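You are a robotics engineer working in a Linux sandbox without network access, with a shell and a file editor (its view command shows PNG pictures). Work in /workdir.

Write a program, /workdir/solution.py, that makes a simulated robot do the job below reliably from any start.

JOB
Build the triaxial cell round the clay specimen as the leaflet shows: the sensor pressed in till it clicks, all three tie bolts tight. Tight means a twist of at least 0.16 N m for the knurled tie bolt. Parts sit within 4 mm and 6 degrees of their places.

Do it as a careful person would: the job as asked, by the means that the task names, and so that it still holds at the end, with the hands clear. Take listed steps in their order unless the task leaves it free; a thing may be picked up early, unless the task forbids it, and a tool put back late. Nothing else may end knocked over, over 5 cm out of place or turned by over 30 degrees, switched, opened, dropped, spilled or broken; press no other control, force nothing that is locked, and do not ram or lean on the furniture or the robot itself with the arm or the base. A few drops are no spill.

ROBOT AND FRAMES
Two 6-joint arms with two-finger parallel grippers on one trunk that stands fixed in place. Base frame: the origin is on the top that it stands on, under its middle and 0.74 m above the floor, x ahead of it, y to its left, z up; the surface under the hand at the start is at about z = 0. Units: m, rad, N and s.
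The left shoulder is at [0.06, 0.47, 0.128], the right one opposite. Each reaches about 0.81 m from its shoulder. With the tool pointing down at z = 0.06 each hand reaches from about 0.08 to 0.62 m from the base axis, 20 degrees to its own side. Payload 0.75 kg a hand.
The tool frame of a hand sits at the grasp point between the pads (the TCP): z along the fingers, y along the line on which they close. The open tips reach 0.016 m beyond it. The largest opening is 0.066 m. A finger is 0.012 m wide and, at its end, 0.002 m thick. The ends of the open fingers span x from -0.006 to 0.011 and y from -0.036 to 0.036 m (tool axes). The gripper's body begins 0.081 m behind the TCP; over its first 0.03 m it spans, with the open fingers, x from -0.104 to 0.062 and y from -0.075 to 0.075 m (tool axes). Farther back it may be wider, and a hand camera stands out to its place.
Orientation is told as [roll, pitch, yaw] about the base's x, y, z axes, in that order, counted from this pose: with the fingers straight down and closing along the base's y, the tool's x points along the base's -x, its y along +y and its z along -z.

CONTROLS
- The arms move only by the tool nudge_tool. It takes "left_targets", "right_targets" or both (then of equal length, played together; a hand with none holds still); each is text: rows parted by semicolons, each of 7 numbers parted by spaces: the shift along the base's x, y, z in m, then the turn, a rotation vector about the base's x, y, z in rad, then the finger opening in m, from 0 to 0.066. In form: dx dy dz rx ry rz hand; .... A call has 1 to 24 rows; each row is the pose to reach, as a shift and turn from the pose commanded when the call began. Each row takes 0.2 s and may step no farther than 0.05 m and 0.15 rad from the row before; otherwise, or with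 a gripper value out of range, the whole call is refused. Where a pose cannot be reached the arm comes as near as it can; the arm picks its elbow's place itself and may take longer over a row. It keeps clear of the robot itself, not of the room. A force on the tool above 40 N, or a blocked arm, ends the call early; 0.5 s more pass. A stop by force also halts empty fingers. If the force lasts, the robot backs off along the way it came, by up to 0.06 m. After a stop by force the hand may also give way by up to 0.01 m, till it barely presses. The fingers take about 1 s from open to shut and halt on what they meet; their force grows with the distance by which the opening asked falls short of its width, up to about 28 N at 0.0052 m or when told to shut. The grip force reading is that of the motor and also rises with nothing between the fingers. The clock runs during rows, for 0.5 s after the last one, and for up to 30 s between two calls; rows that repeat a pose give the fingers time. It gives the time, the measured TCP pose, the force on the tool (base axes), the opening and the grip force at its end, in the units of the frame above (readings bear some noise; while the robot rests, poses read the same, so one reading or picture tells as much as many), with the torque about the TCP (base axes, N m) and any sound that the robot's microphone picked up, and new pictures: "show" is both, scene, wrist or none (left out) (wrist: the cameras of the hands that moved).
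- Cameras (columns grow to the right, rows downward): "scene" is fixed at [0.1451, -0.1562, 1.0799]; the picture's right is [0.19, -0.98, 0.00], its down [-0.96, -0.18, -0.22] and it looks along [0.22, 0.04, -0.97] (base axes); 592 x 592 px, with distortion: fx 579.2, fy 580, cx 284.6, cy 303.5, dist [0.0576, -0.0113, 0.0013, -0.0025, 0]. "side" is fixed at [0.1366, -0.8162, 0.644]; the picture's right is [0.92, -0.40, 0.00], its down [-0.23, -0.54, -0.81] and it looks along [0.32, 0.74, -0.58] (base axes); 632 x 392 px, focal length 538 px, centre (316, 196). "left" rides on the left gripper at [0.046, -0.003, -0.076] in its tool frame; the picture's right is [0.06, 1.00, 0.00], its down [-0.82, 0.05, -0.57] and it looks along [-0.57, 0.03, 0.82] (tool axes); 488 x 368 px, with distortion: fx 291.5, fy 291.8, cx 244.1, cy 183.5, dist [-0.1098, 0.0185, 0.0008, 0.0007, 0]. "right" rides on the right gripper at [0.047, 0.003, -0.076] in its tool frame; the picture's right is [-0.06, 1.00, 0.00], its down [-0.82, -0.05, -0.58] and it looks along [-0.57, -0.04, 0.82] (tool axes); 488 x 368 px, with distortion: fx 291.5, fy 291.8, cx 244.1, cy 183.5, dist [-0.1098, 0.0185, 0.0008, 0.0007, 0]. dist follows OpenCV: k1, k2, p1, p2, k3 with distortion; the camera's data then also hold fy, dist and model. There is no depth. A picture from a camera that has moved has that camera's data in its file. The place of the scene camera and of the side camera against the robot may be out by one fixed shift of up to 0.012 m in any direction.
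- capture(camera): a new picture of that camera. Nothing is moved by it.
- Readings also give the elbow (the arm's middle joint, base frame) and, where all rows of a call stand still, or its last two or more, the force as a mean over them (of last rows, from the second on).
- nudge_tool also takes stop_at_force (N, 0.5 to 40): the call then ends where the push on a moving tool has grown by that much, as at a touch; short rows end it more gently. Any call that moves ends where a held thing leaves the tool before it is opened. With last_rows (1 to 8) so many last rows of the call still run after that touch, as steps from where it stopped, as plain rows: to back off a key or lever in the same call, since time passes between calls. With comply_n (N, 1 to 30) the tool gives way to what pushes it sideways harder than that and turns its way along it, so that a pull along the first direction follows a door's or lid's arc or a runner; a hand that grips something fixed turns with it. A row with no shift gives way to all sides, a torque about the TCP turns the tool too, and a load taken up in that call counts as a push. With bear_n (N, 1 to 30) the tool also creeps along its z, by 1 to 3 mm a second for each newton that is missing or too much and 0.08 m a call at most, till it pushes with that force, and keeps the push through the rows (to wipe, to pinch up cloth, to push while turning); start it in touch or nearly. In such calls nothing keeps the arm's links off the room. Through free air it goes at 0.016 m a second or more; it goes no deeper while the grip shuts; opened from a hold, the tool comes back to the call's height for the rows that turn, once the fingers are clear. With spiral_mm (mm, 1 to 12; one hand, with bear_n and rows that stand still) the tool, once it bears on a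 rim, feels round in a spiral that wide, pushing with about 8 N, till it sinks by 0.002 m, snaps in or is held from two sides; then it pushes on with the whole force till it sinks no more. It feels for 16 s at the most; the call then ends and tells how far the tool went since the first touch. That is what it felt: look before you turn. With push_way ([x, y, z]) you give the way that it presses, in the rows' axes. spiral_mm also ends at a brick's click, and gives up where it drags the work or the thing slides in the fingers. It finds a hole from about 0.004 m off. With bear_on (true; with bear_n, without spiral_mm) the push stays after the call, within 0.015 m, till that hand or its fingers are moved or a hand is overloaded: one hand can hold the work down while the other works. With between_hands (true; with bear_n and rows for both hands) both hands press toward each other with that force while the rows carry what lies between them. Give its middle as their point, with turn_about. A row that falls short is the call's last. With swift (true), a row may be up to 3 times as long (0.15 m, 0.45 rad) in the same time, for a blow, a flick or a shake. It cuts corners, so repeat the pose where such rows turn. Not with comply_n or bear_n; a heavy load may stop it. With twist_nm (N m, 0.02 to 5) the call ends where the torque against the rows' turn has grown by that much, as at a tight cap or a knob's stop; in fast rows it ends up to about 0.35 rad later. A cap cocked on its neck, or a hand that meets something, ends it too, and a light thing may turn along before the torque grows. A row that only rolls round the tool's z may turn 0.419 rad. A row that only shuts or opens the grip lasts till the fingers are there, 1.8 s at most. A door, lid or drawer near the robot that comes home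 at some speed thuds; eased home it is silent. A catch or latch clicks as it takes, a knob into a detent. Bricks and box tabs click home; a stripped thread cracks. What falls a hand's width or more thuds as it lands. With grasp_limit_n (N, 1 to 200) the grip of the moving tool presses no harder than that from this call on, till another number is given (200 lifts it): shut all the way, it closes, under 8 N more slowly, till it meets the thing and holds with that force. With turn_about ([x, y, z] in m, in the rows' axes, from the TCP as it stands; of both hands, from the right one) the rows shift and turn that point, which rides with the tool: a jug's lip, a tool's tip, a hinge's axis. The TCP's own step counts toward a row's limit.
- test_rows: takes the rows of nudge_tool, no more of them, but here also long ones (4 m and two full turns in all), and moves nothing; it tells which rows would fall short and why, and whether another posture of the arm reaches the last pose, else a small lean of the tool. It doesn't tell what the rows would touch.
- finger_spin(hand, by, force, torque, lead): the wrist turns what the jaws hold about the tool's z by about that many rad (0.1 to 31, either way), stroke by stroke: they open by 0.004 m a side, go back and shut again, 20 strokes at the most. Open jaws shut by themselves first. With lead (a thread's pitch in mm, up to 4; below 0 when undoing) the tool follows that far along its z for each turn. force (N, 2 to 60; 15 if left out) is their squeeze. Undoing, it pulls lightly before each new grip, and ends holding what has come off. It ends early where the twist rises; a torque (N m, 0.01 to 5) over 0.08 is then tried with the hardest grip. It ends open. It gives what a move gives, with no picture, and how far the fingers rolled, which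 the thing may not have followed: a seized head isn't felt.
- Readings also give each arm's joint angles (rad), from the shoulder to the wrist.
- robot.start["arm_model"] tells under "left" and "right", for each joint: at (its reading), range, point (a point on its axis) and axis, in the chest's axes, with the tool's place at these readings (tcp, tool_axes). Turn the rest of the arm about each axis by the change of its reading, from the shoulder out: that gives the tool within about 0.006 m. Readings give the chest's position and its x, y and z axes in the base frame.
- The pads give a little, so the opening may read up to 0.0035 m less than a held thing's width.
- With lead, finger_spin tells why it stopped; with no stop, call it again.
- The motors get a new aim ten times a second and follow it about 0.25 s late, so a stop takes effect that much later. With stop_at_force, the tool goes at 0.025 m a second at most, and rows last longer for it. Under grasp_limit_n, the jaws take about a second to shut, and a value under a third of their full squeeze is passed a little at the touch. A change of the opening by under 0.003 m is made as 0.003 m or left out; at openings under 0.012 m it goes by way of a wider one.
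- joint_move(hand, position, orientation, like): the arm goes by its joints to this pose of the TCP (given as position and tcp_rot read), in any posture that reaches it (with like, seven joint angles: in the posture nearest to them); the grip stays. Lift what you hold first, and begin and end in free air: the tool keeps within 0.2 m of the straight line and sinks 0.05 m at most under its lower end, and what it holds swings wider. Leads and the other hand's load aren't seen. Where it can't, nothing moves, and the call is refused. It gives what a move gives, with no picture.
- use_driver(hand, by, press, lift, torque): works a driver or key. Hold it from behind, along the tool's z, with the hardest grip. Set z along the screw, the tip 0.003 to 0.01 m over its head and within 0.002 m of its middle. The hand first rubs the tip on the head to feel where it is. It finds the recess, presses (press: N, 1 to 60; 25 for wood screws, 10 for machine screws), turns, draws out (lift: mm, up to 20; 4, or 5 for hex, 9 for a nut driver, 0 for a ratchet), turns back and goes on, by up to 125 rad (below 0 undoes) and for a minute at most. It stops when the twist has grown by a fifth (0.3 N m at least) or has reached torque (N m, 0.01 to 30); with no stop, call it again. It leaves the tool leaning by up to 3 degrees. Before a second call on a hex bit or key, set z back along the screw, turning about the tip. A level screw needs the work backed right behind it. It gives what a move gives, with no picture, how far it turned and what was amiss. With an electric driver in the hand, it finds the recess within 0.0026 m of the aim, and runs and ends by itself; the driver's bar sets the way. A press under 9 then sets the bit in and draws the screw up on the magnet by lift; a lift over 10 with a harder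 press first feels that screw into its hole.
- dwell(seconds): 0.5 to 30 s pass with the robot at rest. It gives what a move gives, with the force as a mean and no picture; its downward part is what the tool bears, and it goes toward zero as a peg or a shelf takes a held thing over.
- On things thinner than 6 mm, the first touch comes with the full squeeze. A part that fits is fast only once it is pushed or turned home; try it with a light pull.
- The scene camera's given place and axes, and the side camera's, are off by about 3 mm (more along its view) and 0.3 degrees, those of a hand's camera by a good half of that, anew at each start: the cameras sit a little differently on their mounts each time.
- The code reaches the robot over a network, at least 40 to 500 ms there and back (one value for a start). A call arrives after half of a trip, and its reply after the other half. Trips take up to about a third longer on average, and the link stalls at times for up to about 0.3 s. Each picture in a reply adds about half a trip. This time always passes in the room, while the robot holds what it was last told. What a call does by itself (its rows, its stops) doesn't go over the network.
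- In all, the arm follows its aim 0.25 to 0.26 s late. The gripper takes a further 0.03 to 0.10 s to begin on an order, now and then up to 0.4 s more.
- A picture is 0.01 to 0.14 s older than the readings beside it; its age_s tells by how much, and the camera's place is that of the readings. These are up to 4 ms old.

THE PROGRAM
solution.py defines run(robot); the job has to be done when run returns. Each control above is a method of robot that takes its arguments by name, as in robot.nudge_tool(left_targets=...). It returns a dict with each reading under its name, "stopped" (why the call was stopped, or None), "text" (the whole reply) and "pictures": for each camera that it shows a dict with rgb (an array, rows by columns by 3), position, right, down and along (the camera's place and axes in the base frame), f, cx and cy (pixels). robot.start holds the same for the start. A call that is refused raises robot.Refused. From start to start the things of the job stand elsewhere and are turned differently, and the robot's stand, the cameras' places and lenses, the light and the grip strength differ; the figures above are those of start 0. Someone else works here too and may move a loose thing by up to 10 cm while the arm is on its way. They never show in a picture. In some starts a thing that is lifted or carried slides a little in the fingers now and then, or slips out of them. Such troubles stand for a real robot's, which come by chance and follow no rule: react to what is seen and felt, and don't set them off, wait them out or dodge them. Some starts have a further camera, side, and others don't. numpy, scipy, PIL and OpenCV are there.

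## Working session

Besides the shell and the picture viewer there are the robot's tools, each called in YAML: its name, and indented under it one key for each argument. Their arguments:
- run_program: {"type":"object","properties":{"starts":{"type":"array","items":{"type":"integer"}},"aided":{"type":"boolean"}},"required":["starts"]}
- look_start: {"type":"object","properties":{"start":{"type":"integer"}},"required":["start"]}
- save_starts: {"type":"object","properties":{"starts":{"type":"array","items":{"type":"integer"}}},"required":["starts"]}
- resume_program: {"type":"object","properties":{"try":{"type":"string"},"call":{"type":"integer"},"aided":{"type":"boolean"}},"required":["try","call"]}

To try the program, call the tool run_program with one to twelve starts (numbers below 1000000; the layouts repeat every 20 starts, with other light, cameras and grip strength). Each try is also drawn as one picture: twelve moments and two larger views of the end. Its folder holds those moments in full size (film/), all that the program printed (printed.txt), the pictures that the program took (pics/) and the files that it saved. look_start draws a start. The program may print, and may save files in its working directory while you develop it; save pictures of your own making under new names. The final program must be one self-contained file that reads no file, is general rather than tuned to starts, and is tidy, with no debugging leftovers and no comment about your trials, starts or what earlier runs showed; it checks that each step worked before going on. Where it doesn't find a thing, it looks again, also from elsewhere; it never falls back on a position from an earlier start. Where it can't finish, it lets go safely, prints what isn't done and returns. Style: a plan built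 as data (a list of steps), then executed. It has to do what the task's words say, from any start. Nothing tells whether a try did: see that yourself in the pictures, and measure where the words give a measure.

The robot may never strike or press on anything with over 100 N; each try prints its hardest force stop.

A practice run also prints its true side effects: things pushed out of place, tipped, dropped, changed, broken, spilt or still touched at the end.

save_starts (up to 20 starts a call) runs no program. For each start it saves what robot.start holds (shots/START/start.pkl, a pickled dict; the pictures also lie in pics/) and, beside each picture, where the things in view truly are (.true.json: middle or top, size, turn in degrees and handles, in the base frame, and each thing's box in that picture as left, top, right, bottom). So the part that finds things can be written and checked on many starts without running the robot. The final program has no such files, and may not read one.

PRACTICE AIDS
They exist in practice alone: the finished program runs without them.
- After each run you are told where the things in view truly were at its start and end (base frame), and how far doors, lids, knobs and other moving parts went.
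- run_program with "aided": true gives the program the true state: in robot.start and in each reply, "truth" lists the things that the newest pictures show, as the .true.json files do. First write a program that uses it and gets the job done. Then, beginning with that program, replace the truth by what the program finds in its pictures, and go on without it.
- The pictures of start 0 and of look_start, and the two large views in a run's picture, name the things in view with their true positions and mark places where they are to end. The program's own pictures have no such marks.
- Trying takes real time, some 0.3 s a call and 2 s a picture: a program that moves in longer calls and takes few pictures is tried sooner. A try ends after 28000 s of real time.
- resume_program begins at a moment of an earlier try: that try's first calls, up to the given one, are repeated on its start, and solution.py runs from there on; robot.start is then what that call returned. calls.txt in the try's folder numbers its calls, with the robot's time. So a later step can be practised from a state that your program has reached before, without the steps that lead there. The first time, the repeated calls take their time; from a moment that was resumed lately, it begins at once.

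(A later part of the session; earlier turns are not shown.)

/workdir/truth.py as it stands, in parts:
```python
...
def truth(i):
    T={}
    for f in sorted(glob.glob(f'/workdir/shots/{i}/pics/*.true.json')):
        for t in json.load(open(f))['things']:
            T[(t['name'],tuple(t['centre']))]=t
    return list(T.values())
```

```bash
cd /workdir; ls; wc -l *.py; cat kin.py
```

```text
arm.pkl
arm1.py
arm2.py
arm3.py
ba.pkl
ba.py
col.py
fr1.py
fr2.py
g0.py
g1.py
kin.py
kin0.py
mont.py
pics
reach.py
runs
shots
solution.py
start0
truth.py
v
vis0.py
   31 arm1.py
   38 arm2.py
   15 arm3.py
   66 ba.py
   29 col.py
   22 fr1.py
    9 fr2.py
   17 g0.py
    9 g1.py
   24 kin.py
   27 kin0.py
   16 mont.py
    9 reach.py
   58 solution.py
    7 truth.py
  159 vis0.py
  536 total
import numpy as np
from scipy.spatial.transform import Rotation as Rot
R0=np.diag([-1.,1,-1])
SH={'left':np.array([0.06,0.47,0.128]),'right':np.array([0.06,-0.47,0.128])}
def rz(a): c,s=np.cos(a),np.sin(a); return np.array([[c,-s,0],[s,c,0],[0,0,1]])
def ry(a): c,s=np.cos(a),np.sin(a); return np.array([[c,0,s],[0,1,0],[-s,0,c]])
def rx(a): c,s=np.cos(a),np.sin(a); return np.array([[1,0,0],[0,c,-s],[0,s,c]])
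def chain(h,q):
    R1=rz(q[0]);R2=R1@ry(q[1]);R3=R2@ry(q[2]);R4=R3@rz(q[3]);R5=R4@ry(q[4]);R6=R5@rz(q[5])
    s=SH[h];e=s+R2@[0.05955,0,0.3];w=e+R3[:,2]*0.3;p=w+R6[:,2]*0.1997
    return p,R6,np.array([s,s,e,w,w,w]),np.array([R1[:,2],R2[:,1],R3[:,1],R4[:,2],R5[:,1],R6[:,2]])
def jac(h,q):
    p,R,pts,ax=chain(h,q)
    return np.vstack([np.cross(ax,p-pts).T,ax.T])
def ik(h,p,R):
    w=p-R[:,2]*0.1997-SH[h]
    q1=np.arctan2(w[1],w[0]);r=np.hypot(w[0],w[1]);d=np.hypot(r,w[2]);L=np.hypot(.05955,.3);a0=np.arctan2(.05955,.3)
    be=np.arccos(np.clip((d*d-L*L-.09)/(2*L*.3),-1,1))
    q2=np.arctan2(r,w[2])-np.arctan2(.3*np.sin(be),L+.3*np.cos(be))-a0
    q3=be+a0
    M=(rz(q1)@ry(q2+q3)).T@R
    return np.array([q1,q2,q3,np.arctan2(M[1,2],M[0,2]),np.arccos(M[2,2]),np.arctan2(M[2,1],-M[2,0])])
def pose(r,h): return np.array(r[h+'_position']),Rot.from_euler('xyz',r[h+'_tcp_rot']).as_matrix()@R0
def qread(r,h): return np.array(r[h+'_joint angles'])[[0,1,3,4,5,6]]*([-1,1,1,-1,1,-1] if h=='left' else 1)
```

```bash
cd /workdir; cat vis0.py; cat truth.py; cat mont.py
```

```text
# offline toolkit for geometry calibration
import numpy as np,cv2
from scipy.spatial.transform import Rotation as Rot
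from kin import *
def T(R=np.eye(3),p=(0,0,0)):
    M=np.eye(4);M[:3,:3]=R;M[:3,3]=p;return M
def app(M,P): return P@M[:3,:3].T+M[:3,3]
def inv(M): return T(M[:3,:3].T,-M[:3,:3].T@M[:3,3])
def ortho(R): u,_,v=np.linalg.svd(R);return u@v
def expm(x): return T(Rot.from_rotvec(x[3:]).as_matrix(),x[:3])
def logm(M): return np.r_[M[:3,3],Rot.from_matrix(M[:3,:3]).as_rotvec()]
FING={'left':[[(-20,156),(147,115),(151,142),(63,380),(-20,380)],[(510,190),(338,126),(332,152),(402,380),(510,380)]],
      'right':[[(-20,188),(143,126),(150,152),(79,380),(-20,380)],[(510,162),(333,114),(330,143),(420,380),(510,380)]]}
class View:
    def __init__(s,pic,name):
        s.name=name;s.rgb=pic['rgb'];s.h,s.w=s.rgb.shape[:2]
        s.read=T(ortho(np.array([pic['right'],pic['down'],pic['along']]).T),pic['position']);s.pose=s.read.copy()
        s.f=np.array([pic['f'],pic.get('fy',pic['f'])]);s.c=np.array([pic['cx'],pic['cy']]);s.dist=np.array(pic.get('dist',np.zeros(5)),float)
        m=np.zeros((s.h,s.w),np.uint8)
        for p in FING.get(name,[]): cv2.fillPoly(m,[np.array(p,np.int32)],1)
        m=cv2.dilate(m,np.ones((13,13),np.uint8));m[:3]=m[-3:]=1;m[:,:3]=m[:,-3:]=1
        s.free=m==0
    def img(s): return cv2.GaussianBlur(s.rgb.astype(np.float32),(0,0),0.6)
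    def proj(s,P,pose=None):
        M=s.pose if pose is None else pose
        C=(P-M[:3,3])@M[:3,:3];z=np.maximum(C[...,2],1e-3);x=np.clip(C[...,0]/z,-1.5,1.5);y=np.clip(C[...,1]/z,-1.5,1.5)
        k1,k2,p1,p2,k3=s.dist;r=x*x+y*y;g=1+r*(k1+r*(k2+r*k3))
        return np.stack([x*g+2*p1*x*y+p2*(r+2*x*x),y*g+p1*(r+2*y*y)+2*p2*x*y],-1)*s.f+s.c
    def ray(s,uv):
        K=np.array([[s.f[0],0,s.c[0]],[0,s.f[1],s.c[1]],[0,0,1]])
        x=cv2.undistortPoints(np.array(uv,float).reshape(-1,1,2),K,s.dist)[:,0]
        return np.c_[x,np.ones(len(x))]@s.pose[:3,:3].T
    def ok(s,uv):
        u=np.clip(np.round(uv[:,0]).astype(int),0,s.w-1);v=np.clip(np.round(uv[:,1]).astype(int),0,s.h-1)
        return s.free[v,u]
# primitive: ('c',x,y,z0,z1,r,flags) flags: t top rim, b bottom rim, s sides, o occludes ; ('l',p0,p1)
G0=dict(R=75,H=20,ri=47,rin=9,zi=32,rch=5.3,gas=31,sp=25.5,zsp=28,ped=17.5,arm=15,armL=128,armH=20,py=103,pr=11,pz=34,pch=6.7,
  hR=57,hz0=6,hz=18,hb=13,hch=6.5,slotw=3.5,slot0=43,tube=30,tubei=26,capc=6,bh=14,bz=160,bs=3,ramh=10,ramz=60,rams=5,
  sr=11.75,sy0=-8,sy1=22,sc=-16,sn=5,st=17.5,clay=17.5,cap=17.5)
def shapes(g):
    g={k:v/1000 for k,v in g.items()};globals().update({'_'+k:v for k,v in g.items()})
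    c=lambda z0,z1,r,f,x=0,y=0:('c',x,y,z0,z1,r,f)
    l=lambda a,b:('l',np.array(a,float),np.array(b,float))
    base=[c(0,_H,_R,'to'),c(_H,_H,_gas,'t'),c(_H,_zsp,_sp,'o'),c(_zsp,.042,_ped,'to')]
    for k in range(3):
        x,y,_=rz(k*2*np.pi/3)@[0,_ri,0]
        base+=[c(_H,_zi,_rin,'to',x,y),c(_zi,_zi,_rch,'t',x,y)]
    base+=[c(_armH,_pz,_pr,'to',0,-_py),c(_pz,_pz,_pch,'t',0,-_py)]
    base+=[l([s*_arm,-.08,_armH],[s*_arm,-_armL+.002,_armH]) for s in(-1,1)]+[l([-.013,-_armL,_armH],[.013,-_armL,_armH])]
    head=[c(_hz0,_hz,_hR,'tbo'),c(_hz,.036,_hb,'to'),c(.036,.036,_hch,'t')]
    for k in range(3):
        Q=rz(k*2*np.pi/3)
        head+=[l(Q@[s*_slotw,_slot0+.002,_hz],Q@[s*_slotw,_hR-.002,_hz]) for s in(-1,1)]+[l(Q@[-.0015,_slot0,_hz],Q@[.0015,_slot0,_hz])]
    return dict(base=base,head=head,stone=[c(0,.008,_st,'to')],clay=[c(0,.07,_clay,'tbso')],cap=[c(0,.016,_cap,'tbo'),c(.016,.016,_capc,'t')],
      tube=[c(0,.132,_tube,'tbs')],bolt=[c(_bz,.174,_bh,'tso'),c(.045,.14,_bs,'s')],ram=[c(_ramz,.075,_ramh,'tso'),c(0,_ramz,_rams,'so')],
      sensor=[c(_sy0,_sy1,_sr,'tbso'),c(_sc,_sy0,_sr,'o'),c(-.03,_sc,_sn,'so')])
def samples(prims,eye,counts=None,fpx=290):
    P=[];D=[];K=[];cn=[]
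    for i,p in enumerate(prims):
        if p[0]=='l':
            L=np.linalg.norm(p[2]-p[1]);n=counts[i] if counts else int(np.clip(L*fpx/np.linalg.norm(eye-p[1])/3,2,20));cn.append(n)
            t=(np.arange(n)+.5)/n;P.append(p[1]+t[:,None]*(p[2]-p[1]));D.append(np.tile((p[2]-p[1])/L,(n,1)));K+=[(i,0)]*n;continue
        _,x,y,z0,z1,r,f=p;e=eye-[x,y,0];d=np.linalg.norm(e-[0,0,z1]);rho=np.hypot(e[0],e[1]);az=np.arctan2(e[1],e[0])
        n=counts[i] if counts else int(np.clip(2*np.pi*r*fpx/d/3,8,90));cn.append(n)
        a=az+(np.arange(n)+.5)/n*2*np.pi;U=np.c_[np.cos(a),np.sin(a),0*a];V=np.c_[-np.sin(a),np.cos(a),0*a]
        for ch,z,k in(('t',z1,1),('b',z0,2)):
            if ch in f: P.append([x,y,z]+r*U);D.append(V);K+=[(i,k)]*n
        if 's' in f:
            m=int(np.clip(n*(z1-z0)/r/8,2,20)) if 0 else 8
            for sg in(-1,1):
                b=az+sg*np.arccos(min(r/rho,1));zz=z0+(z1-z0)*(np.arange(m)+.7)/(m+.4)
                P.append(np.c_[np.full(m,x+r*np.cos(b)),np.full(m,y+r*np.sin(b)),zz]);D.append(np.tile([0,0,1.],(m,1)));K+=[(i,3 if rho>1.3*r else -1)]*m
    return np.vstack(P),np.vstack(D),np.array(K),cn
def hidden(P,eye,prims,grow):
    out=np.zeros(len(P),bool);d=eye-P
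    for p in prims:
        if p[0]!='c' or 'o' not in p[6]: continue
        _,x,y,z0,z1,r,f=p;r=r+grow;z0-=grow;z1+=grow
        with np.errstate(all='ignore'):
            ta=(z0-P[:,2])/d[:,2];tb=(z1-P[:,2])/d[:,2]
        lo=np.maximum(np.minimum(ta,tb),0);hi=np.minimum(np.maximum(ta,tb),1)
        o=P[:,:2]-[x,y];t=np.clip(-(o*d[:,:2]).sum(1)/((d[:,:2]**2).sum(1)+1e-12),lo,hi)
        out|=(lo<hi)&(np.linalg.norm(o+t[:,None]*d[:,:2],axis=1)<r)
    return out
def visible(v,objs,S,i):
    kind,M=objs[i];eye=app(inv(M),v.pose[:3,3])
    P,D,K,cn=samples(S[kind],eye,fpx=v.f[0]);W=app(M,P)
    uv=v.proj(W);keep=v.ok(uv)&(K[:,1]>=0)&((W-v.pose[:3,3])@v.pose[:3,2]>0.03)
    if keep.any():
        keep&=~hidden(P,eye,S[kind],-0.0002)
        for j,(k2,M2) in enumerate(objs):
            if j!=i and keep.any():
                I=inv(M2);keep&=~hidden(app(I,W),app(I,v.pose[:3,3]),S[k2] if k2!='tube' else [('c',0,0,0,.132,.03,'o')],0.003)
        if kind=='base': keep&=~((K[:,0]==0)&(P[:,1]<0)&(abs(P[:,0])<.018))
    t=v.proj(app(M,P+D*1e-4))-uv;t/=np.linalg.norm(t,axis=1)[:,None]+1e-12
    return dict(P=P,W=W,uv=uv,n=np.c_[t[:,1],-t[:,0]],keep=keep,cn=cn,K=K,eye=eye)
def search(img,uv,n,rng):
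    s=np.arange(-rng-1.5,rng+1.6,.5);t=np.c_[-n[:,1],n[:,0]];prof=0
    for o in(-1,0,1):
        X=(uv[:,None]+o*t[:,None]+s[None,:,None]*n[:,None]).astype(np.float32)
        prof=prof+cv2.remap(img,X[...,0],X[...,1],cv2.INTER_LINEAR,borderMode=cv2.BORDER_REPLICATE)/3
    d=prof[:,2:]-prof[:,:-2];m=d.mean(2,keepdims=True);g=np.sqrt(m[...,0]**2+3*((d-m)**2).sum(2));s=s[1:-1]
    peak=(g[:,1:-1]>=g[:,2:])&(g[:,1:-1]>g[:,:-2])
    sc=np.where(peak,g[:,1:-1]*np.exp(-.5*(s[1:-1]/(rng*.8))**2),0);k=sc.argmax(1)+1;i=np.arange(len(k))
    a,b,c=g[i,k-1],g[i,k],g[i,k+1]
    return s[k]+.25*(a-c)/np.minimum(a-2*b+c,-1e-6),np.where(sc.max(1)>0,b,0)
def coarse(v,img,uv,n,R):
    gx=cv2.Sobel(img,-1,1,0)/8;gy=cv2.Sobel(img,-1,0,1)/8;E=[]
    for k in range(8):
        d=gx*np.cos(k*np.pi/8)+gy*np.sin(k*np.pi/8);m=d.mean(2,keepdims=True);E.append(np.sqrt(m[...,0]**2+3*((d-m)**2).sum(2)))
    E=np.array(E);E=np.clip(E-.75*np.roll(E,4,0),0,12)*v.free
    E=np.array([cv2.GaussianBlur(e,(0,0),1.0) for e in E.astype(np.float32)]);pad=R+60;E=np.pad(E,((0,0),(pad,pad),(pad,pad)))
    b=np.round(np.arctan2(n[:,1],n[:,0])/(np.pi/8)).astype(int)%8;best=(-1,);c=uv.mean(0)
    for th in np.radians([-4,-2,0,2,4]):
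      for sc in(.96,.98,1,1.02,1.04):
        Q=sc*rz(th)[:2,:2];p=np.round((uv-c)@Q.T+c).astype(int)+pad;A=np.zeros((2*R+1,2*R+1),np.float32)
        for (x,y),k in zip(p,b): A+=E[k,y-R:y+R+1,x-R:x+R+1]
        y,x=np.unravel_index(A.argmax(),A.shape)
        if A[y,x]>best[0]: best=(A[y,x],(uv-c)@Q.T+c+[x-R,y-R])
    return best[0]/len(uv),best[1]
def jcam(v,W,n):
    u0=v.proj(W);return np.stack([((v.proj(W,v.pose@expm(e*1e-5))-u0)*n).sum(1)/1e-5 for e in np.eye(6)],1)
def draw(v,objs,S,sc=2):
    im=cv2.resize(v.rgb[...,::-1],None,fx=sc,fy=sc,interpolation=cv2.INTER_CUBIC)
    for i in range(len(objs)):
        o=visible(v,objs,S,i)
        for u in o['uv'][o['keep']]: cv2.circle(im,tuple(np.round(((u+.5)*sc-.5)*16).astype(int)),14,(0,255,0),-1,cv2.LINE_AA,4)
    return im
NM={'triaxial cell base':'base','porous stone':'stone','clay specimen':'clay','loading cap':'cap','clear tube':'tube','head plate':'head','loading ram':'ram','pressure sensor':'sensor','knurled tie bolt':'bolt'}
def from_truth(Tr):
    objs=[]
    for t in Tr:
        if t['name'] not in NM: continue
        k=NM[t['name']];R=rz(np.radians(t['yaw']));p=np.array(t['centre'],float)
        if k=='sensor': R=R@rx(np.pi/2)
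        else: p[2]=t['foot_top_z'][0]
        if k=='base': p=p+R@[0,.0265,0]
        objs.append((k,T(R,p)))
    return objs
def localise(v,objs,S,R=30):
    img=v.img();Sg=np.diag([1/.01]*3+[1/.06]*3)**2
    def gather(kinds=None):
        O=[visible(v,objs,S,i) for i in range(len(objs)) if objs[i][0] not in('tube','ram')]
        return [np.vstack([o[k][o['keep']] for o in O]) for k in('W','uv','n')]
    W,uv,n=gather()
    if len(W)<30: return 0
    sc,tg=coarse(v,img,uv,n,R)
    for it in range(3):
        J=np.vstack([jcam(v,W,np.tile(e,(len(W),1))) for e in np.eye(2)])/10;r=(tg-v.proj(W)).T.ravel()/10
        v.pose=v.pose@expm(np.linalg.solve(J.T@J+Sg,J.T@r-Sg@logm(inv(v.read)@v.pose)))
    for rng in(5,4,3,3,2,2):
        W,uv,n=gather()
        if len(W)<30: return 0
        d,g=search(img,uv,n,rng);J=jcam(v,W,n);x=np.zeros(6)
        for it in range(4):
            w=np.clip((g-3)/10,0,1)/(1+((d-J@x)/(rng*.3))**2)
            x=np.linalg.solve(J.T@(J*w[:,None])+Sg,J.T@(w*d)-Sg@logm(inv(v.read)@v.pose))
        v.pose=v.pose@expm(x)
    return np.mean((abs(d-J@x)<1)&(g>4))
import json,glob
def truth(i):
    T={}
    for f in sorted(glob.glob(f'/workdir/shots/{i}/pics/*.true.json')):
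        for t in json.load(open(f))['things']:
            T[(t['name'],tuple(t['centre']))]=t
    return list(T.values())
import sys,cv2,numpy as np,os
def mont(files,out,cols=3,scale=1.0,labels=None):
    ims=[]
    for k,f in enumerate(files):
        im=cv2.imread(f) if isinstance(f,str) else f
        if scale!=1: im=cv2.resize(im,None,fx=scale,fy=scale,interpolation=cv2.INTER_CUBIC if scale>1 else cv2.INTER_AREA)
        im=np.ascontiguousarray(im)
        lab=labels[k] if labels else (os.path.basename(f)[:-4] if isinstance(f,str) else str(k))
        cv2.putText(im,lab,(4,14),0,0.5,(0,255,255),1)
        ims.append(im)
    H=max(i.shape[0] for i in ims);W=max(i.shape[1] for i in ims)
    ims=[np.pad(i,((0,H-i.shape[0]),(0,W-i.shape[1]),(0,0))) for i in ims]
    while len(ims)%cols: ims.append(ims[0]*0)
    cv2.imwrite(out,np.vstack([np.hstack(ims[i:i+cols]) for i in range(0,len(ims),cols)]))
if __name__=='__main__':
    mont(sys.argv[4:],sys.argv[1],int(sys.argv[2]),float(sys.argv[3]))
```

```bash
cd /workdir; cat solution.py; cat arm2.py; cat ba.py; ls start0/pics shots/0 shots/0/pics runs; cat shots/0/pics/000_scene.true.json | head -c 3000
```

```text
import numpy as np
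from scipy.spatial.transform import Rotation as Rot
R0=np.diag([-1.,1,-1])
SH={'left':np.array([0.06,0.47,0.128]),'right':np.array([0.06,-0.47,0.128])}
def rz(a): c,s=np.cos(a),np.sin(a); return np.array([[c,-s,0],[s,c,0],[0,0,1]])
def ry(a): c,s=np.cos(a),np.sin(a); return np.array([[c,0,s],[0,1,0],[-s,0,c]])
def rx(a): c,s=np.cos(a),np.sin(a); return np.array([[1,0,0],[0,c,-s],[0,s,c]])
def chain(h,q):
    R1=rz(q[0]);R2=R1@ry(q[1]);R3=R2@ry(q[2]);R4=R3@rz(q[3]);R5=R4@ry(q[4]);R6=R5@rz(q[5])
    s=SH[h];e=s+R2@[0.05955,0,0.3];w=e+R3[:,2]*0.3;p=w+R6[:,2]*0.1997
    return p,R6,np.array([s,s,e,w,w,w]),np.array([R1[:,2],R2[:,1],R3[:,1],R4[:,2],R5[:,1],R6[:,2]])
def jac(h,q):
    p,R,pts,ax=chain(h,q)
    return np.vstack([np.cross(ax,p-pts).T,ax.T])
def ik(h,p,R):
    w=p-R[:,2]*0.1997-SH[h]
    q1=np.arctan2(w[1],w[0]);r=np.hypot(w[0],w[1]);d=np.hypot(r,w[2]);L=np.hypot(.05955,.3);a0=np.arctan2(.05955,.3)
    be=np.arccos(np.clip((d*d-L*L-.09)/(2*L*.3),-1,1))
    q2=np.arctan2(r,w[2])-np.arctan2(.3*np.sin(be),L+.3*np.cos(be))-a0
    q3=be+a0
    M=(rz(q1)@ry(q2+q3)).T@R
    return np.array([q1,q2,q3,np.arctan2(M[1,2],M[0,2]),np.arccos(M[2,2]),np.arctan2(M[2,1],-M[2,0])])
def pose(r,h): return np.array(r[h+'_position']),Rot.from_euler('xyz',r[h+'_tcp_rot']).as_matrix()@R0
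def qread(r,h): return np.array(r[h+'_joint angles'])[[0,1,3,4,5,6]]*([-1,1,1,-1,1,-1] if h=='left' else 1)
D=np.array([3,17,9,4,5.5,4])*1e-3
class A:
    def __init__(s,robot):
        s.r=robot; s.last=robot.start; s.op={'left':0.066,'right':0.066};s.e={h:np.zeros(6) for h in SH}
    def go(s,h,p,R,step=0.03,**kw):
        p0,Rc=pose(s.last,h);q0=ik(h,p0,Rc);pc,Rcc=chain(h,q0+s.e[h])[:2]
        d=np.array(p)-p0; w=Rot.from_matrix(R@Rc.T).as_rotvec()
        n=int(max(2,np.ceil(np.linalg.norm(d)/step),np.ceil(np.linalg.norm(w)/0.11)))
        rows=[];qp=q0;e=s.e[h]
        for i in range(1,n+1):
            q=ik(h,p0+d*i/n,Rot.from_rotvec(w*i/n).as_matrix()@Rc);e=np.where(abs(q-qp)>2e-4,D*np.sign(q-qp),e);qp=q
            a,B=chain(h,q+e)[:2];rows.append([*(a-pc),*Rot.from_matrix(B@Rcc.T).as_rotvec(),s.op[h]])
        rows+=rows[-1:]*2
        s.last=s.r.nudge_tool(**{h+'_targets':';'.join(' '.join('%.6f'%v for v in r) for r in rows)},**kw)
        p1,R1=pose(s.last,h);s.e[h]=e
        print(np.round(p,3),np.round((p1-p)*1000,1),np.round((ik(h,p1,R1)-q)*1000),s.last[h+'_ft_force'],s.last[h+'_opening'],s.last[h+'_gripper_force'],s.last['stopped'],[l for l in s.last['text'].split('\n') if not l.startswith(('left','right_','chest','time_s','right joints'))])
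    def tr(s):
        print([(t['centre'],t['yaw'],t['tilt']) for t in s.r.capture(camera='right')['truth'] if 'base' in t['name']])
def run(robot):
    a=A(robot);h='right'
    a.go('left',[0.25,0.4,0.28],R0)
    R=rz(np.radians(48))@ry(np.radians(-25))@R0
    c=np.array([.472,-.011,0])
    a.go(h,c+[-.08,-.08,.2],R);a.go(h,c+[0,0,.1],R);a.op[h]=.055;a.go(h,c+[0,0,.075],R);a.tr()
    a.go(h,c+[0,0,.046],R,0.01);a.tr()
    a.op[h]=0
    p,Rr=pose(a.last,h)
    a.go(h,p,Rr);a.go(h,p,Rr);a.tr()
    a.go(h,c+[-.02,-.02,.046],R,0.005);a.tr()
    a.go(h,c+[-.04,-.04,.046],R,0.005);a.tr()
    a.go(h,c+[-.04,-.04,.07],R,0.005);a.tr()
    a.go(h,c+[-.06,-.06,.07],R,0.005);a.tr()
    a.go(h,c+[-.06,-.06,.046],R,0.005);a.tr()
    a.op[h]=.055;p,Rr=pose(a.last,h);a.go(h,p,Rr);a.go(h,p,Rr);a.go(h,c+[-.06,-.06,.15],R);a.tr()
import os;os.environ['OPENBLAS_NUM_THREADS']='1'
from vis0 import *
import pickle
from scipy.optimize import least_squares
np.set_printoptions(precision=1,suppress=True,linewidth=200)
DATA=pickle.load(open('arm.pkl','rb'))
def grav(h,q):
    p,R,pts,ax=chain(h,q);e=pts[2];w=pts[3]
    ms=[(0.8,(pts[0]+e)/2,2),(0.9,(e+w)/2,4),(1.0,w+R[:,2]*.09,6)]
    t=np.zeros(6)
    for m,c,n in ms: t[:n]+=np.cross(ax[:n],c-pts[:n])@[0,0,-9.81*m]
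    return t
def model(h,q,x,terms):
    dq=np.zeros(6);i=0;A=np.eye(4);B=np.eye(4)
    for t in terms:
        y=x[i:i+6];i+=6
        if t=='off': dq+=y
        if t=='grav': dq+=y*grav(h,q)/[1,3,2,1,1,1]
        if t=='sgn': dq+=y*np.tanh(grav(h,q)/.05)
        if t=='lin': dq+=y*(q-[0,0,1.3,0,1.7,0])
        if t=='sin': dq+=y*np.sin(q)
        if t=='cos': dq+=y*np.cos(q)
        if t=='tool': B=expm(y)
        if t=='base': A=T(p=SH[h])@expm(y)@T(p=-SH[h])
    p,R,_,_=chain(h,q+dq)
    return A@T(R,p)@B
for terms in (['off','tool','base'],['off','tool','base','grav']):
    print(terms);allr=[]
    for s,h,X,rows in DATA[2:]:
        Ws=[np.linalg.cholesky(np.linalg.inv(np.linalg.inv(r[4])*4+np.diag([.0003]*3+[.001]*3)**2)).T for r in rows]
        def res(x): return np.r_[np.concatenate([W@logm(inv(r[5])@model(h,r[0],x,terms)@X) for r,W in zip(rows,Ws)]),x/.03]
        o=least_squares(res,np.zeros(6*len(terms)),loss='soft_l1',max_nfev=15,x_scale=.01)
        E=[]
        for r in rows:
            M=model(h,r[0],o.x,terms);Tt=r[5]@inv(X);E.append(np.r_[Tt[:3,3]-M[:3,3],Rot.from_matrix(Tt[:3,:3]@M[:3,:3].T).as_rotvec()])
        allr+=E
        if 1: print('  ',s,h,o.x*1000,np.median(np.abs(E),0)*1480)
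    print('   resid',np.median(np.abs(allr),0)*1480)
import os;os.environ['OPENBLAS_NUM_THREADS']='1'
from vis0 import *
from truth import truth
import pickle,time
np.set_printoptions(precision=3,suppress=True,linewidth=200)
G=dict(G0);S=shapes(G);sets=[]
for run,s in(('002',0),('003',1),('003',7),('003',16)):
    L=pickle.load(open(f'runs/{run}_start{s}/log.pkl','rb'))
    L=[e[1:] for e in L[1] if e[0]=='cap'] if run=='003' else L
    objs=from_truth(truth(s));V=[]
    for c,l,r in L:
        if c=='scene': continue
        v=View(r['pictures'][c],c);v.last=l;v.q=localise(v,objs,S,40)
        if v.q>0.5: V.append(v)
    print(s,len(V),len(L),flush=True)
    sets.append((s,objs,[M.copy() for k,M in objs],V))
keys=list(G)
def dep(kind):
    out=[]
    for k in keys:
        g=dict(G);g[k]+=.01;a=samples(shapes(g)[kind],np.array([.1,.1,.2]));b=samples(shapes(G)[kind],np.array([.1,.1,.2]),a[3])
        if abs(a[0]-b[0]).max()>1e-9: out.append(k)
    return out
DEP={k:dep(k) for k in S}
for it in range(7):
    S=shapes(G);Sk={}
    for k in keys: g=dict(G);g[k]+=.01;Sk[k]=shapes(g)
    nk=len(keys);N=nk+sum(6*len(o) for _,o,_,_ in sets);H=np.zeros((N,N));b=np.zeros(N);off=nk;back=[];stat={}
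    for k in range(nk): H[k,k]+=1/2**2;b[k]+=(G0[keys[k]]-G[keys[k]])/2**2
    for s,objs,o0,V in sets:
        for i,(k,M) in enumerate(objs):
            sg=np.array([.0005,.0005,.00005,1e-4,1e-4,.01])
            if k=='bolt': sg=np.array([.002,.002,.0001,.02,.02,.01])
            if k=='sensor': sg=np.array([.0005,.0003,.0005,1e-4,.01,.01])
            a=off+6*i;H[a:a+6,a:a+6]+=np.diag(sg**-2);b[a:a+6]-=logm(inv(o0[i])@M)/sg**2
        for v in V:
            img=v.img();Js=[];ds=[];ws=[]
            for i,(k,M) in enumerate(objs):
                o=visible(v,objs,S,i);m=o['keep']
                if m.sum()<6: continue
                P,W,uv,n=[o[x][m] for x in('P','W','uv','n')];rng=3 if it<3 else 2
                d,g=search(img,uv,n,rng);J=np.zeros((len(P),N+6));J[:,N:]=jcam(v,W,n)
                for c,e in enumerate(np.eye(6)): J[:,off+6*i+c]=((v.proj(app(M@expm(e*1e-5),P))-uv)*n).sum(1)/1e-5
                for key in DEP[k]: J[:,keys.index(key)]=((v.proj(app(M,samples(Sk[key][k],o['eye'],o['cn'])[0][m]))-uv)*n).sum(1)/.01
                w=np.clip((g-3)/10,0,1)/(1+(d/(.8 if it<3 else .4))**2)/0.5**2
                Js.append(J);ds.append(d);ws.append(w)
                for kk,dd,gg in zip(o['K'][m],d,g): stat.setdefault((k,*kk),[]).append((dd,gg))
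            if not Js: v.q=0;continue
            J=np.vstack(Js);d=np.concatenate(ds);w=np.concatenate(ws);use=np.flatnonzero(J.any(0));Ju=J[:,use]
            A=Ju.T@(Ju*w[:,None]);c=Ju.T@(w*d);Sg=np.diag([1/.01]*3+[1/.06]*3)**2
            A[-6:,-6:]+=Sg;c[-6:]-=Sg@logm(inv(v.read)@v.pose);Ci=np.linalg.inv(A[-6:,-6:]);v.info=A[-6:,-6:];v.q=np.mean(abs(d)<.7);u=use[:-6]
            H[np.ix_(u,u)]+=A[:-6,:-6]-A[:-6,-6:]@Ci@A[-6:,:-6];b[u]+=c[:-6]-A[:-6,-6:]@Ci@c[-6:]
            back.append((v,u,Ci,A[-6:,:-6],c[-6:]))
        off+=6*len(objs)
    x=np.linalg.solve(H,b)
    for k,key in enumerate(keys): G[key]+=x[k]
    off=nk
    for s,objs,o0,V in sets:
        for i,(k,M) in enumerate(objs): objs[i]=(k,M@expm(x[off+6*i:off+6*i+6]))
        off+=6*len(objs)
    for v,u,Ci,A,c in back: v.pose=v.pose@expm(Ci@(c-A@x[u]))
    print(it,np.mean([v.q for v,*_ in back]),flush=True)
print({k:round(float(v),2) for k,v in G.items()})
for k,v in sorted(stat.items()):
    v=np.array(v);print(k[0],int(k[1]),int(k[2]),len(v),'med %.2f mad %.2f g %.0f'%(np.median(v[:,0]),np.median(abs(v[:,0])),np.median(v[:,1])),end=' | ')
pickle.dump((G,sets),open('ba.pkl','wb'))
runs:
002_start0
003_start1
003_start16
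003_start7
004_start3
005_start6

shots/0:
pics
start.pkl

shots/0/pics:
000_left.json
000_left.png
000_left.true.json
000_right.json
000_right.png
000_right.true.json
000_scene.json
000_scene.png
000_scene.true.json
000_side.json
000_side.png
000_side.true.json

start0/pics:
000_left.json
000_left.png
000_right.json
000_right.png
000_scene.json
000_scene.png
000_side.json
000_side.png
{"time_s": 0.0, "things": [{"name": "triaxial cell base", "centre": [0.457, -0.101, 0.021], "size": [0.208, 0.203, 0.042], "yaw": 176.0, "tilt": 0, "foot_top_z": [0.0, 0.042], "box": [238, 219, 344, 320]}, {"name": "porous stone", "centre": [0.239, -0.092, 0.004], "size": [0.035, 0.035, 0.008], "yaw": 119.0, "tilt": 0, "foot_top_z": [0.0, 0.008], "box": [255, 369, 274, 388]}, {"name": "clay specimen", "centre": [0.32, 0.24, 0.035], "size": [0.035, 0.035, 0.07], "yaw": -28.0, "tilt": 0, "foot_top_z": [0.0, 0.07]}, {"name": "porous stone", "centre": [0.295, -0.016, 0.004], "size": [0.035, 0.035, 0.008], "yaw": 157.0, "tilt": 0, "foot_top_z": [0.0, 0.008], "box": [221, 332, 240, 351]}, {"name": "loading cap", "centre": [0.247, 0.26, 0.008], "size": [0.035, 0.035, 0.016], "yaw": 69.0, "tilt": 0, "foot_top_z": [0.0, 0.016], "box": [67, 329, 89, 349]}, {"name": "clear tube", "centre": [0.404, 0.082, 0.066], "size": [0.06, 0.06, 0.132], "yaw": -60.0, "tilt": 0, "foot_top_z": [0.0, 0.132], "box": [163, 240, 208, 293]}, {"name": "head plate", "centre": [0.485, 0.267, 0.018], "size": [0.113, 0.114, 0.036], "yaw": -127.0, "tilt": 0, "foot_top_z": [0.0, 0.036], "box": [76, 189, 128, 244]}, {"name": "loading ram", "centre": [0.209, -0.146, 0.038], "size": [0.02, 0.02, 0.075], "yaw": -76.0, "tilt": 0, "foot_top_z": [0.0, 0.075], "box": [285, 393, 296, 404]}, {"name": "pressure sensor", "centre": [0.192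, -0.293, 0.012], "size": [0.024, 0.023, 0.06], "yaw": 92.0, "tilt": 90, "foot_top_z": [0.0, 0.023], "box": [361, 409, 376, 443]}, {"name": "knurled tie bolt", "centre": [0.494, -0.294, 0.095], "size": [0.028, 0.028, 0.174], "yaw": -96.0, "tilt": 1, "foot_top_z": [0.008, 0.182], "box": [395, 229, 422, 264]}, {"name": "knurled tie bolt", "centre": [0.486, -0.374, 0.095], "size": [0.028, 0.028, 0.174], "yaw": -96.0, "tilt": 1, "foot_top_z": [0.008, 0.182], "box": [438, 242, 470, 276]}, {"name": "knurled tie bolt", "centre": [0.477, -0.453, 0.095], "size": [0.028, 0.028, 0.174], "yaw": -96.0, "tilt": 1, "foot_top_z": [0.008, 0.182], "box": [480, 256, 519, 289]}, {"name": "bolt rack", "centre": [0.444, -0.37, 0.024], "size": [0.22, 0.14, 0.048], "yaw": -96.0, "tilt": 0, "foot_top_z": [0.0, 0.048], "box": [375, 251, 495, 353]}]}
```

View /workdir/start0/pics/000_scene.png

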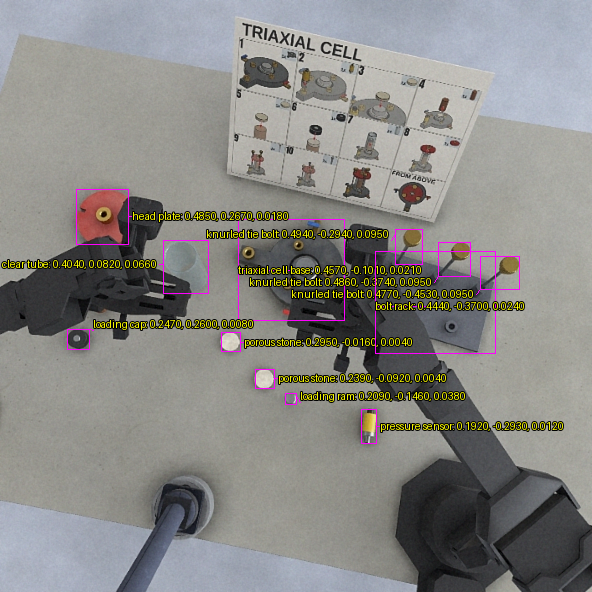

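View /workdir/start0/pics/000_side.png

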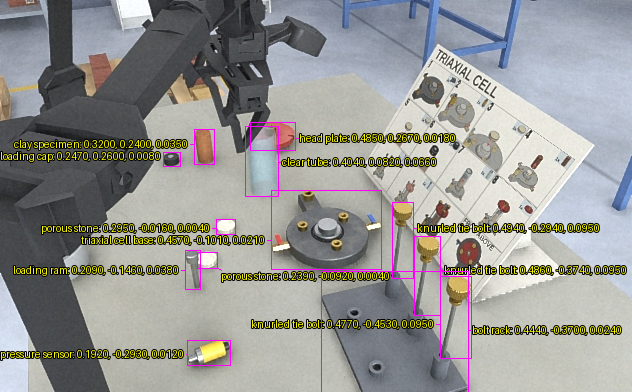

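```bash
cd /workdir; ls v | head -50; ls runs/002_start0/pics | head -60; python3 -c "
from truth import truth
import numpy as np
for i in range(20):
    s=[]
    for t in truth(i):
        n=t['name'].split()[-1]
        s.append('%s(%d,%d%s)'%(n[:5],t['centre'][0]*1000,t['centre'][1]*1000,',%d°'%t['yaw'] if n in('base','sensor','plate','rack') else ''))
    print(i,' '.join(s))
"
```

```text
a.png
b.png
c.png
leaf.png
m0.png
m12.png
m18.png
m6.png
000_left.json
000_left.png
000_right.json
000_right.png
000_scene.json
000_scene.png
000_side.json
000_side.png
003_scene.json
003_scene.png
006_right.json
006_right.png
009_right.json
009_right.png
013_right.json
013_right.png
016_right.json
016_right.png
020_right.json
020_right.png
023_right.json
023_right.png
027_right.json
027_right.png
030_right.json
030_right.png
034_right.json
034_right.png
037_right.json
037_right.png
041_right.json
041_right.png
044_right.json
044_right.png
048_right.json
048_right.png
051_right.json
051_right.png
055_right.json
055_right.png
058_right.json
058_right.png
062_right.json
062_right.png
065_left.json
065_left.png
069_left.json
069_left.png
072_left.json
072_left.png
076_left.json
076_left.png
079_left.json
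079_left.png
083_left.json
083_left.png
086_left.json
086_left.png
090_left.json
090_left.png
0 base(457,-101,176°) stone(239,-92) speci(320,240) stone(295,-16) cap(247,260) tube(404,82) plate(485,267,-127°) ram(209,-146) senso(192,-293,92°) bolt(494,-294) bolt(486,-374) bolt(477,-453) rack(444,-370,-96°)
1 base(360,-37,-84°) stone(554,4) speci(100,67) stone(491,138) cap(162,81) tube(120,163) plate(352,355,100°) ram(521,-58) senso(581,-353,134°) bolt(461,-290) bolt(424,-361) bolt(387,-432) rack(387,-342,-117°)
2 base(414,-72,-78°) stone(149,-66) speci(239,-109) stone(216,-43) cap(195,157) tube(490,122) plate(526,261,19°) ram(587,-403) senso(180,-259,114°) bolt(444,-305) bolt(446,-385) bolt(448,-465) rack(404,-386,-89°) leafl(682,-96)
3 base(361,-94,-96°) stone(125,11) speci(469,79) stone(178,347) cap(359,69) tube(530,184) plate(297,236,-96°) ram(276,-418) senso(510,-481,110°) bolt(455,-257) bolt(453,-337) bolt(452,-417) rack(412,-336,-91°) leafl(610,-223)
4 base(333,-100,-90°) stone(485,-45) speci(487,211) stone(111,-4) cap(219,71) tube(294,83) plate(251,270,-73°) ram(489,-138) senso(171,-155,163°) bolt(361,-317) bolt(343,-395) bolt(324,-473) rack(302,-386,-103°) leafl(654,-75)
5 base(329,-51,-92°) stone(264,99) speci(400,122) stone(185,142) cap(121,342) tube(514,104) plate(353,328,45°) ram(431,-256) senso(271,-294,123°) bolt(330,-223) bolt(341,-302) bolt(353,-381) rack(300,-308,-82°) leafl(680,-46)
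6 base(474,-37,4°) stone(306,-75) speci(284,164) stone(444,157) cap(514,124) tube(268,21) plate(458,358,-13°) ram(496,-329) senso(473,-268,-133°) bolt(388,-253) bolt(357,-327) bolt(326,-401) rack(319,-311,-113°)
7 base(322,-16,-110°) stone(36,111) speci(113,250) stone(106,47) cap(178,403) tube(452,176) plate(281,202,78°) ram(241,-251) senso(500,-36,-154°) bolt(483,-210) bolt(484,-290) bolt(485,-370) rack(443,-291,-89°) leafl(659,6)
8 base(260,-32,-171°) stone(58,178) speci(44,97) stone(140,148) cap(354,174) tube(279,154) plate(465,324,8°) ram(277,-430) senso(446,-70,33°) bolt(376,-195) bolt(375,-275) bolt(374,-355) rack(334,-275,-91°) leafl(617,-60)
9 base(364,-94,-91°) stone(311,65) speci(116,197) stone(118,54) cap(126,-22) tube(347,214) plate(233,336,-178°) ram(519,-290) senso(236,-344,110°) bolt(441,-260) bolt(441,-340) bolt(441,-420) rack(400,-340,-90°) leafl(623,-12)
10 base(333,-100,-90°) stone(509,-94) speci(155,249) stone(351,128) cap(61,98) tube(264,76) plate(516,269,170°) ram(197,-136) senso(311,-288,171°) bolt(483,-296) bolt(471,-376) bolt(460,-455) rack(430,-370,-98°) leafl(654,-168)
11 base(297,-92,-84°) stone(143,42) speci(493,58) stone(340,307) cap(230,177) tube(475,133) plate(449,271,82°) ram(441,-143) senso(483,-401,-63°) bolt(370,-306) bolt(354,-385) bolt(339,-463) rack(314,-377,-101°) leafl(652,-194)
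12 base(312,-81,-88°) stone(233,87) speci(497,-101) stone(219,254) cap(128,-13) tube(416,109) plate(490,245,120°) ram(337,-459) senso(506,-219,59°) bolt(431,-289) bolt(422,-369) bolt(412,-449) rack(381,-364,-97°)
13 base(280,-37,-94°) stone(94,-160) speci(112,-79) stone(103,23) cap(174,249) tube(454,6) plate(23,215,119°) ram(421,-180) senso(162,-307,-24°) bolt(374,-289) bolt(372,-369) bolt(370,-449) rack(331,-368,-91°) leafl(625,-56)
14 base(219,-5,84°) stone(460,-75) speci(478,123) stone(382,-56) cap(220,288) tube(360,229) plate(473,254,-7°) ram(275,-400) senso(214,-278,19°) bolt(377,-176) bolt(383,-256) bolt(388,-336) rack(341,-259,-86°) leafl(615,-50)
15 base(201,-12,-82°) stone(356,-74) speci(391,255) stone(335,400) cap(427,318) tube(474,-128) plate(495,111,165°) ram(549,-123) senso(351,-260,-124°) bolt(506,-246) bolt(505,-326) bolt(505,-406)
16 base(339,-89,-90°) stone(92,-38) speci(502,-10) stone(457,163) cap(146,218) tube(278,72) plate(294,240,144°) ram(513,-156) senso(291,-272,-68°) bolt(507,-289) bolt(486,-366) bolt(464,-443) rack(446,-355,-106°) leafl(671,-118)
17 base(380,-78,180°) stone(121,170) speci(201,-27) stone(234,101) cap(104,36) tube(465,196) plate(339,238,16°) ram(245,-272) senso(359,-419,-19°) bolt(481,-289) bolt(442,-359) bolt(403,-429) rack(406,-339,-119°) leafl(672,-78)
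18 base(203,-48,176°) stone(449,-100) speci(389,-117) stone(223,188) cap(431,350) tube(301,165) plate(92,287,-157°) ram(249,-316) senso(459,-499,102°) bolt(485,-262) bolt(466,-340) bolt(447,-418) rack(426,-330,-104°) leafl(660,-128)
19 base(424,-47,-95°) stone(519,346) speci(593,217) stone(351,337) cap(295,142) tube(170,215) plate(450,221,9°) ram(238,-312) senso(412,-288,64°) bolt(515,-232) bolt(513,-313) bolt(511,-393) rack(472,-311,-92°) leafl(671,-118)
```

```bash
cd /workdir; P=runs/002_start0/pics; python3 mont.py v/a.png 3 1.0 $P/006_right.png $P/013_right.png $P/020_right.png $P/027_right.png $P/034_right.png $P/041_right.png $P/048_right.png $P/055_right.png $P/062_right.png $P/069_left.png $P/076_left.png $P/090_left.png
```

```text
(no output)
```

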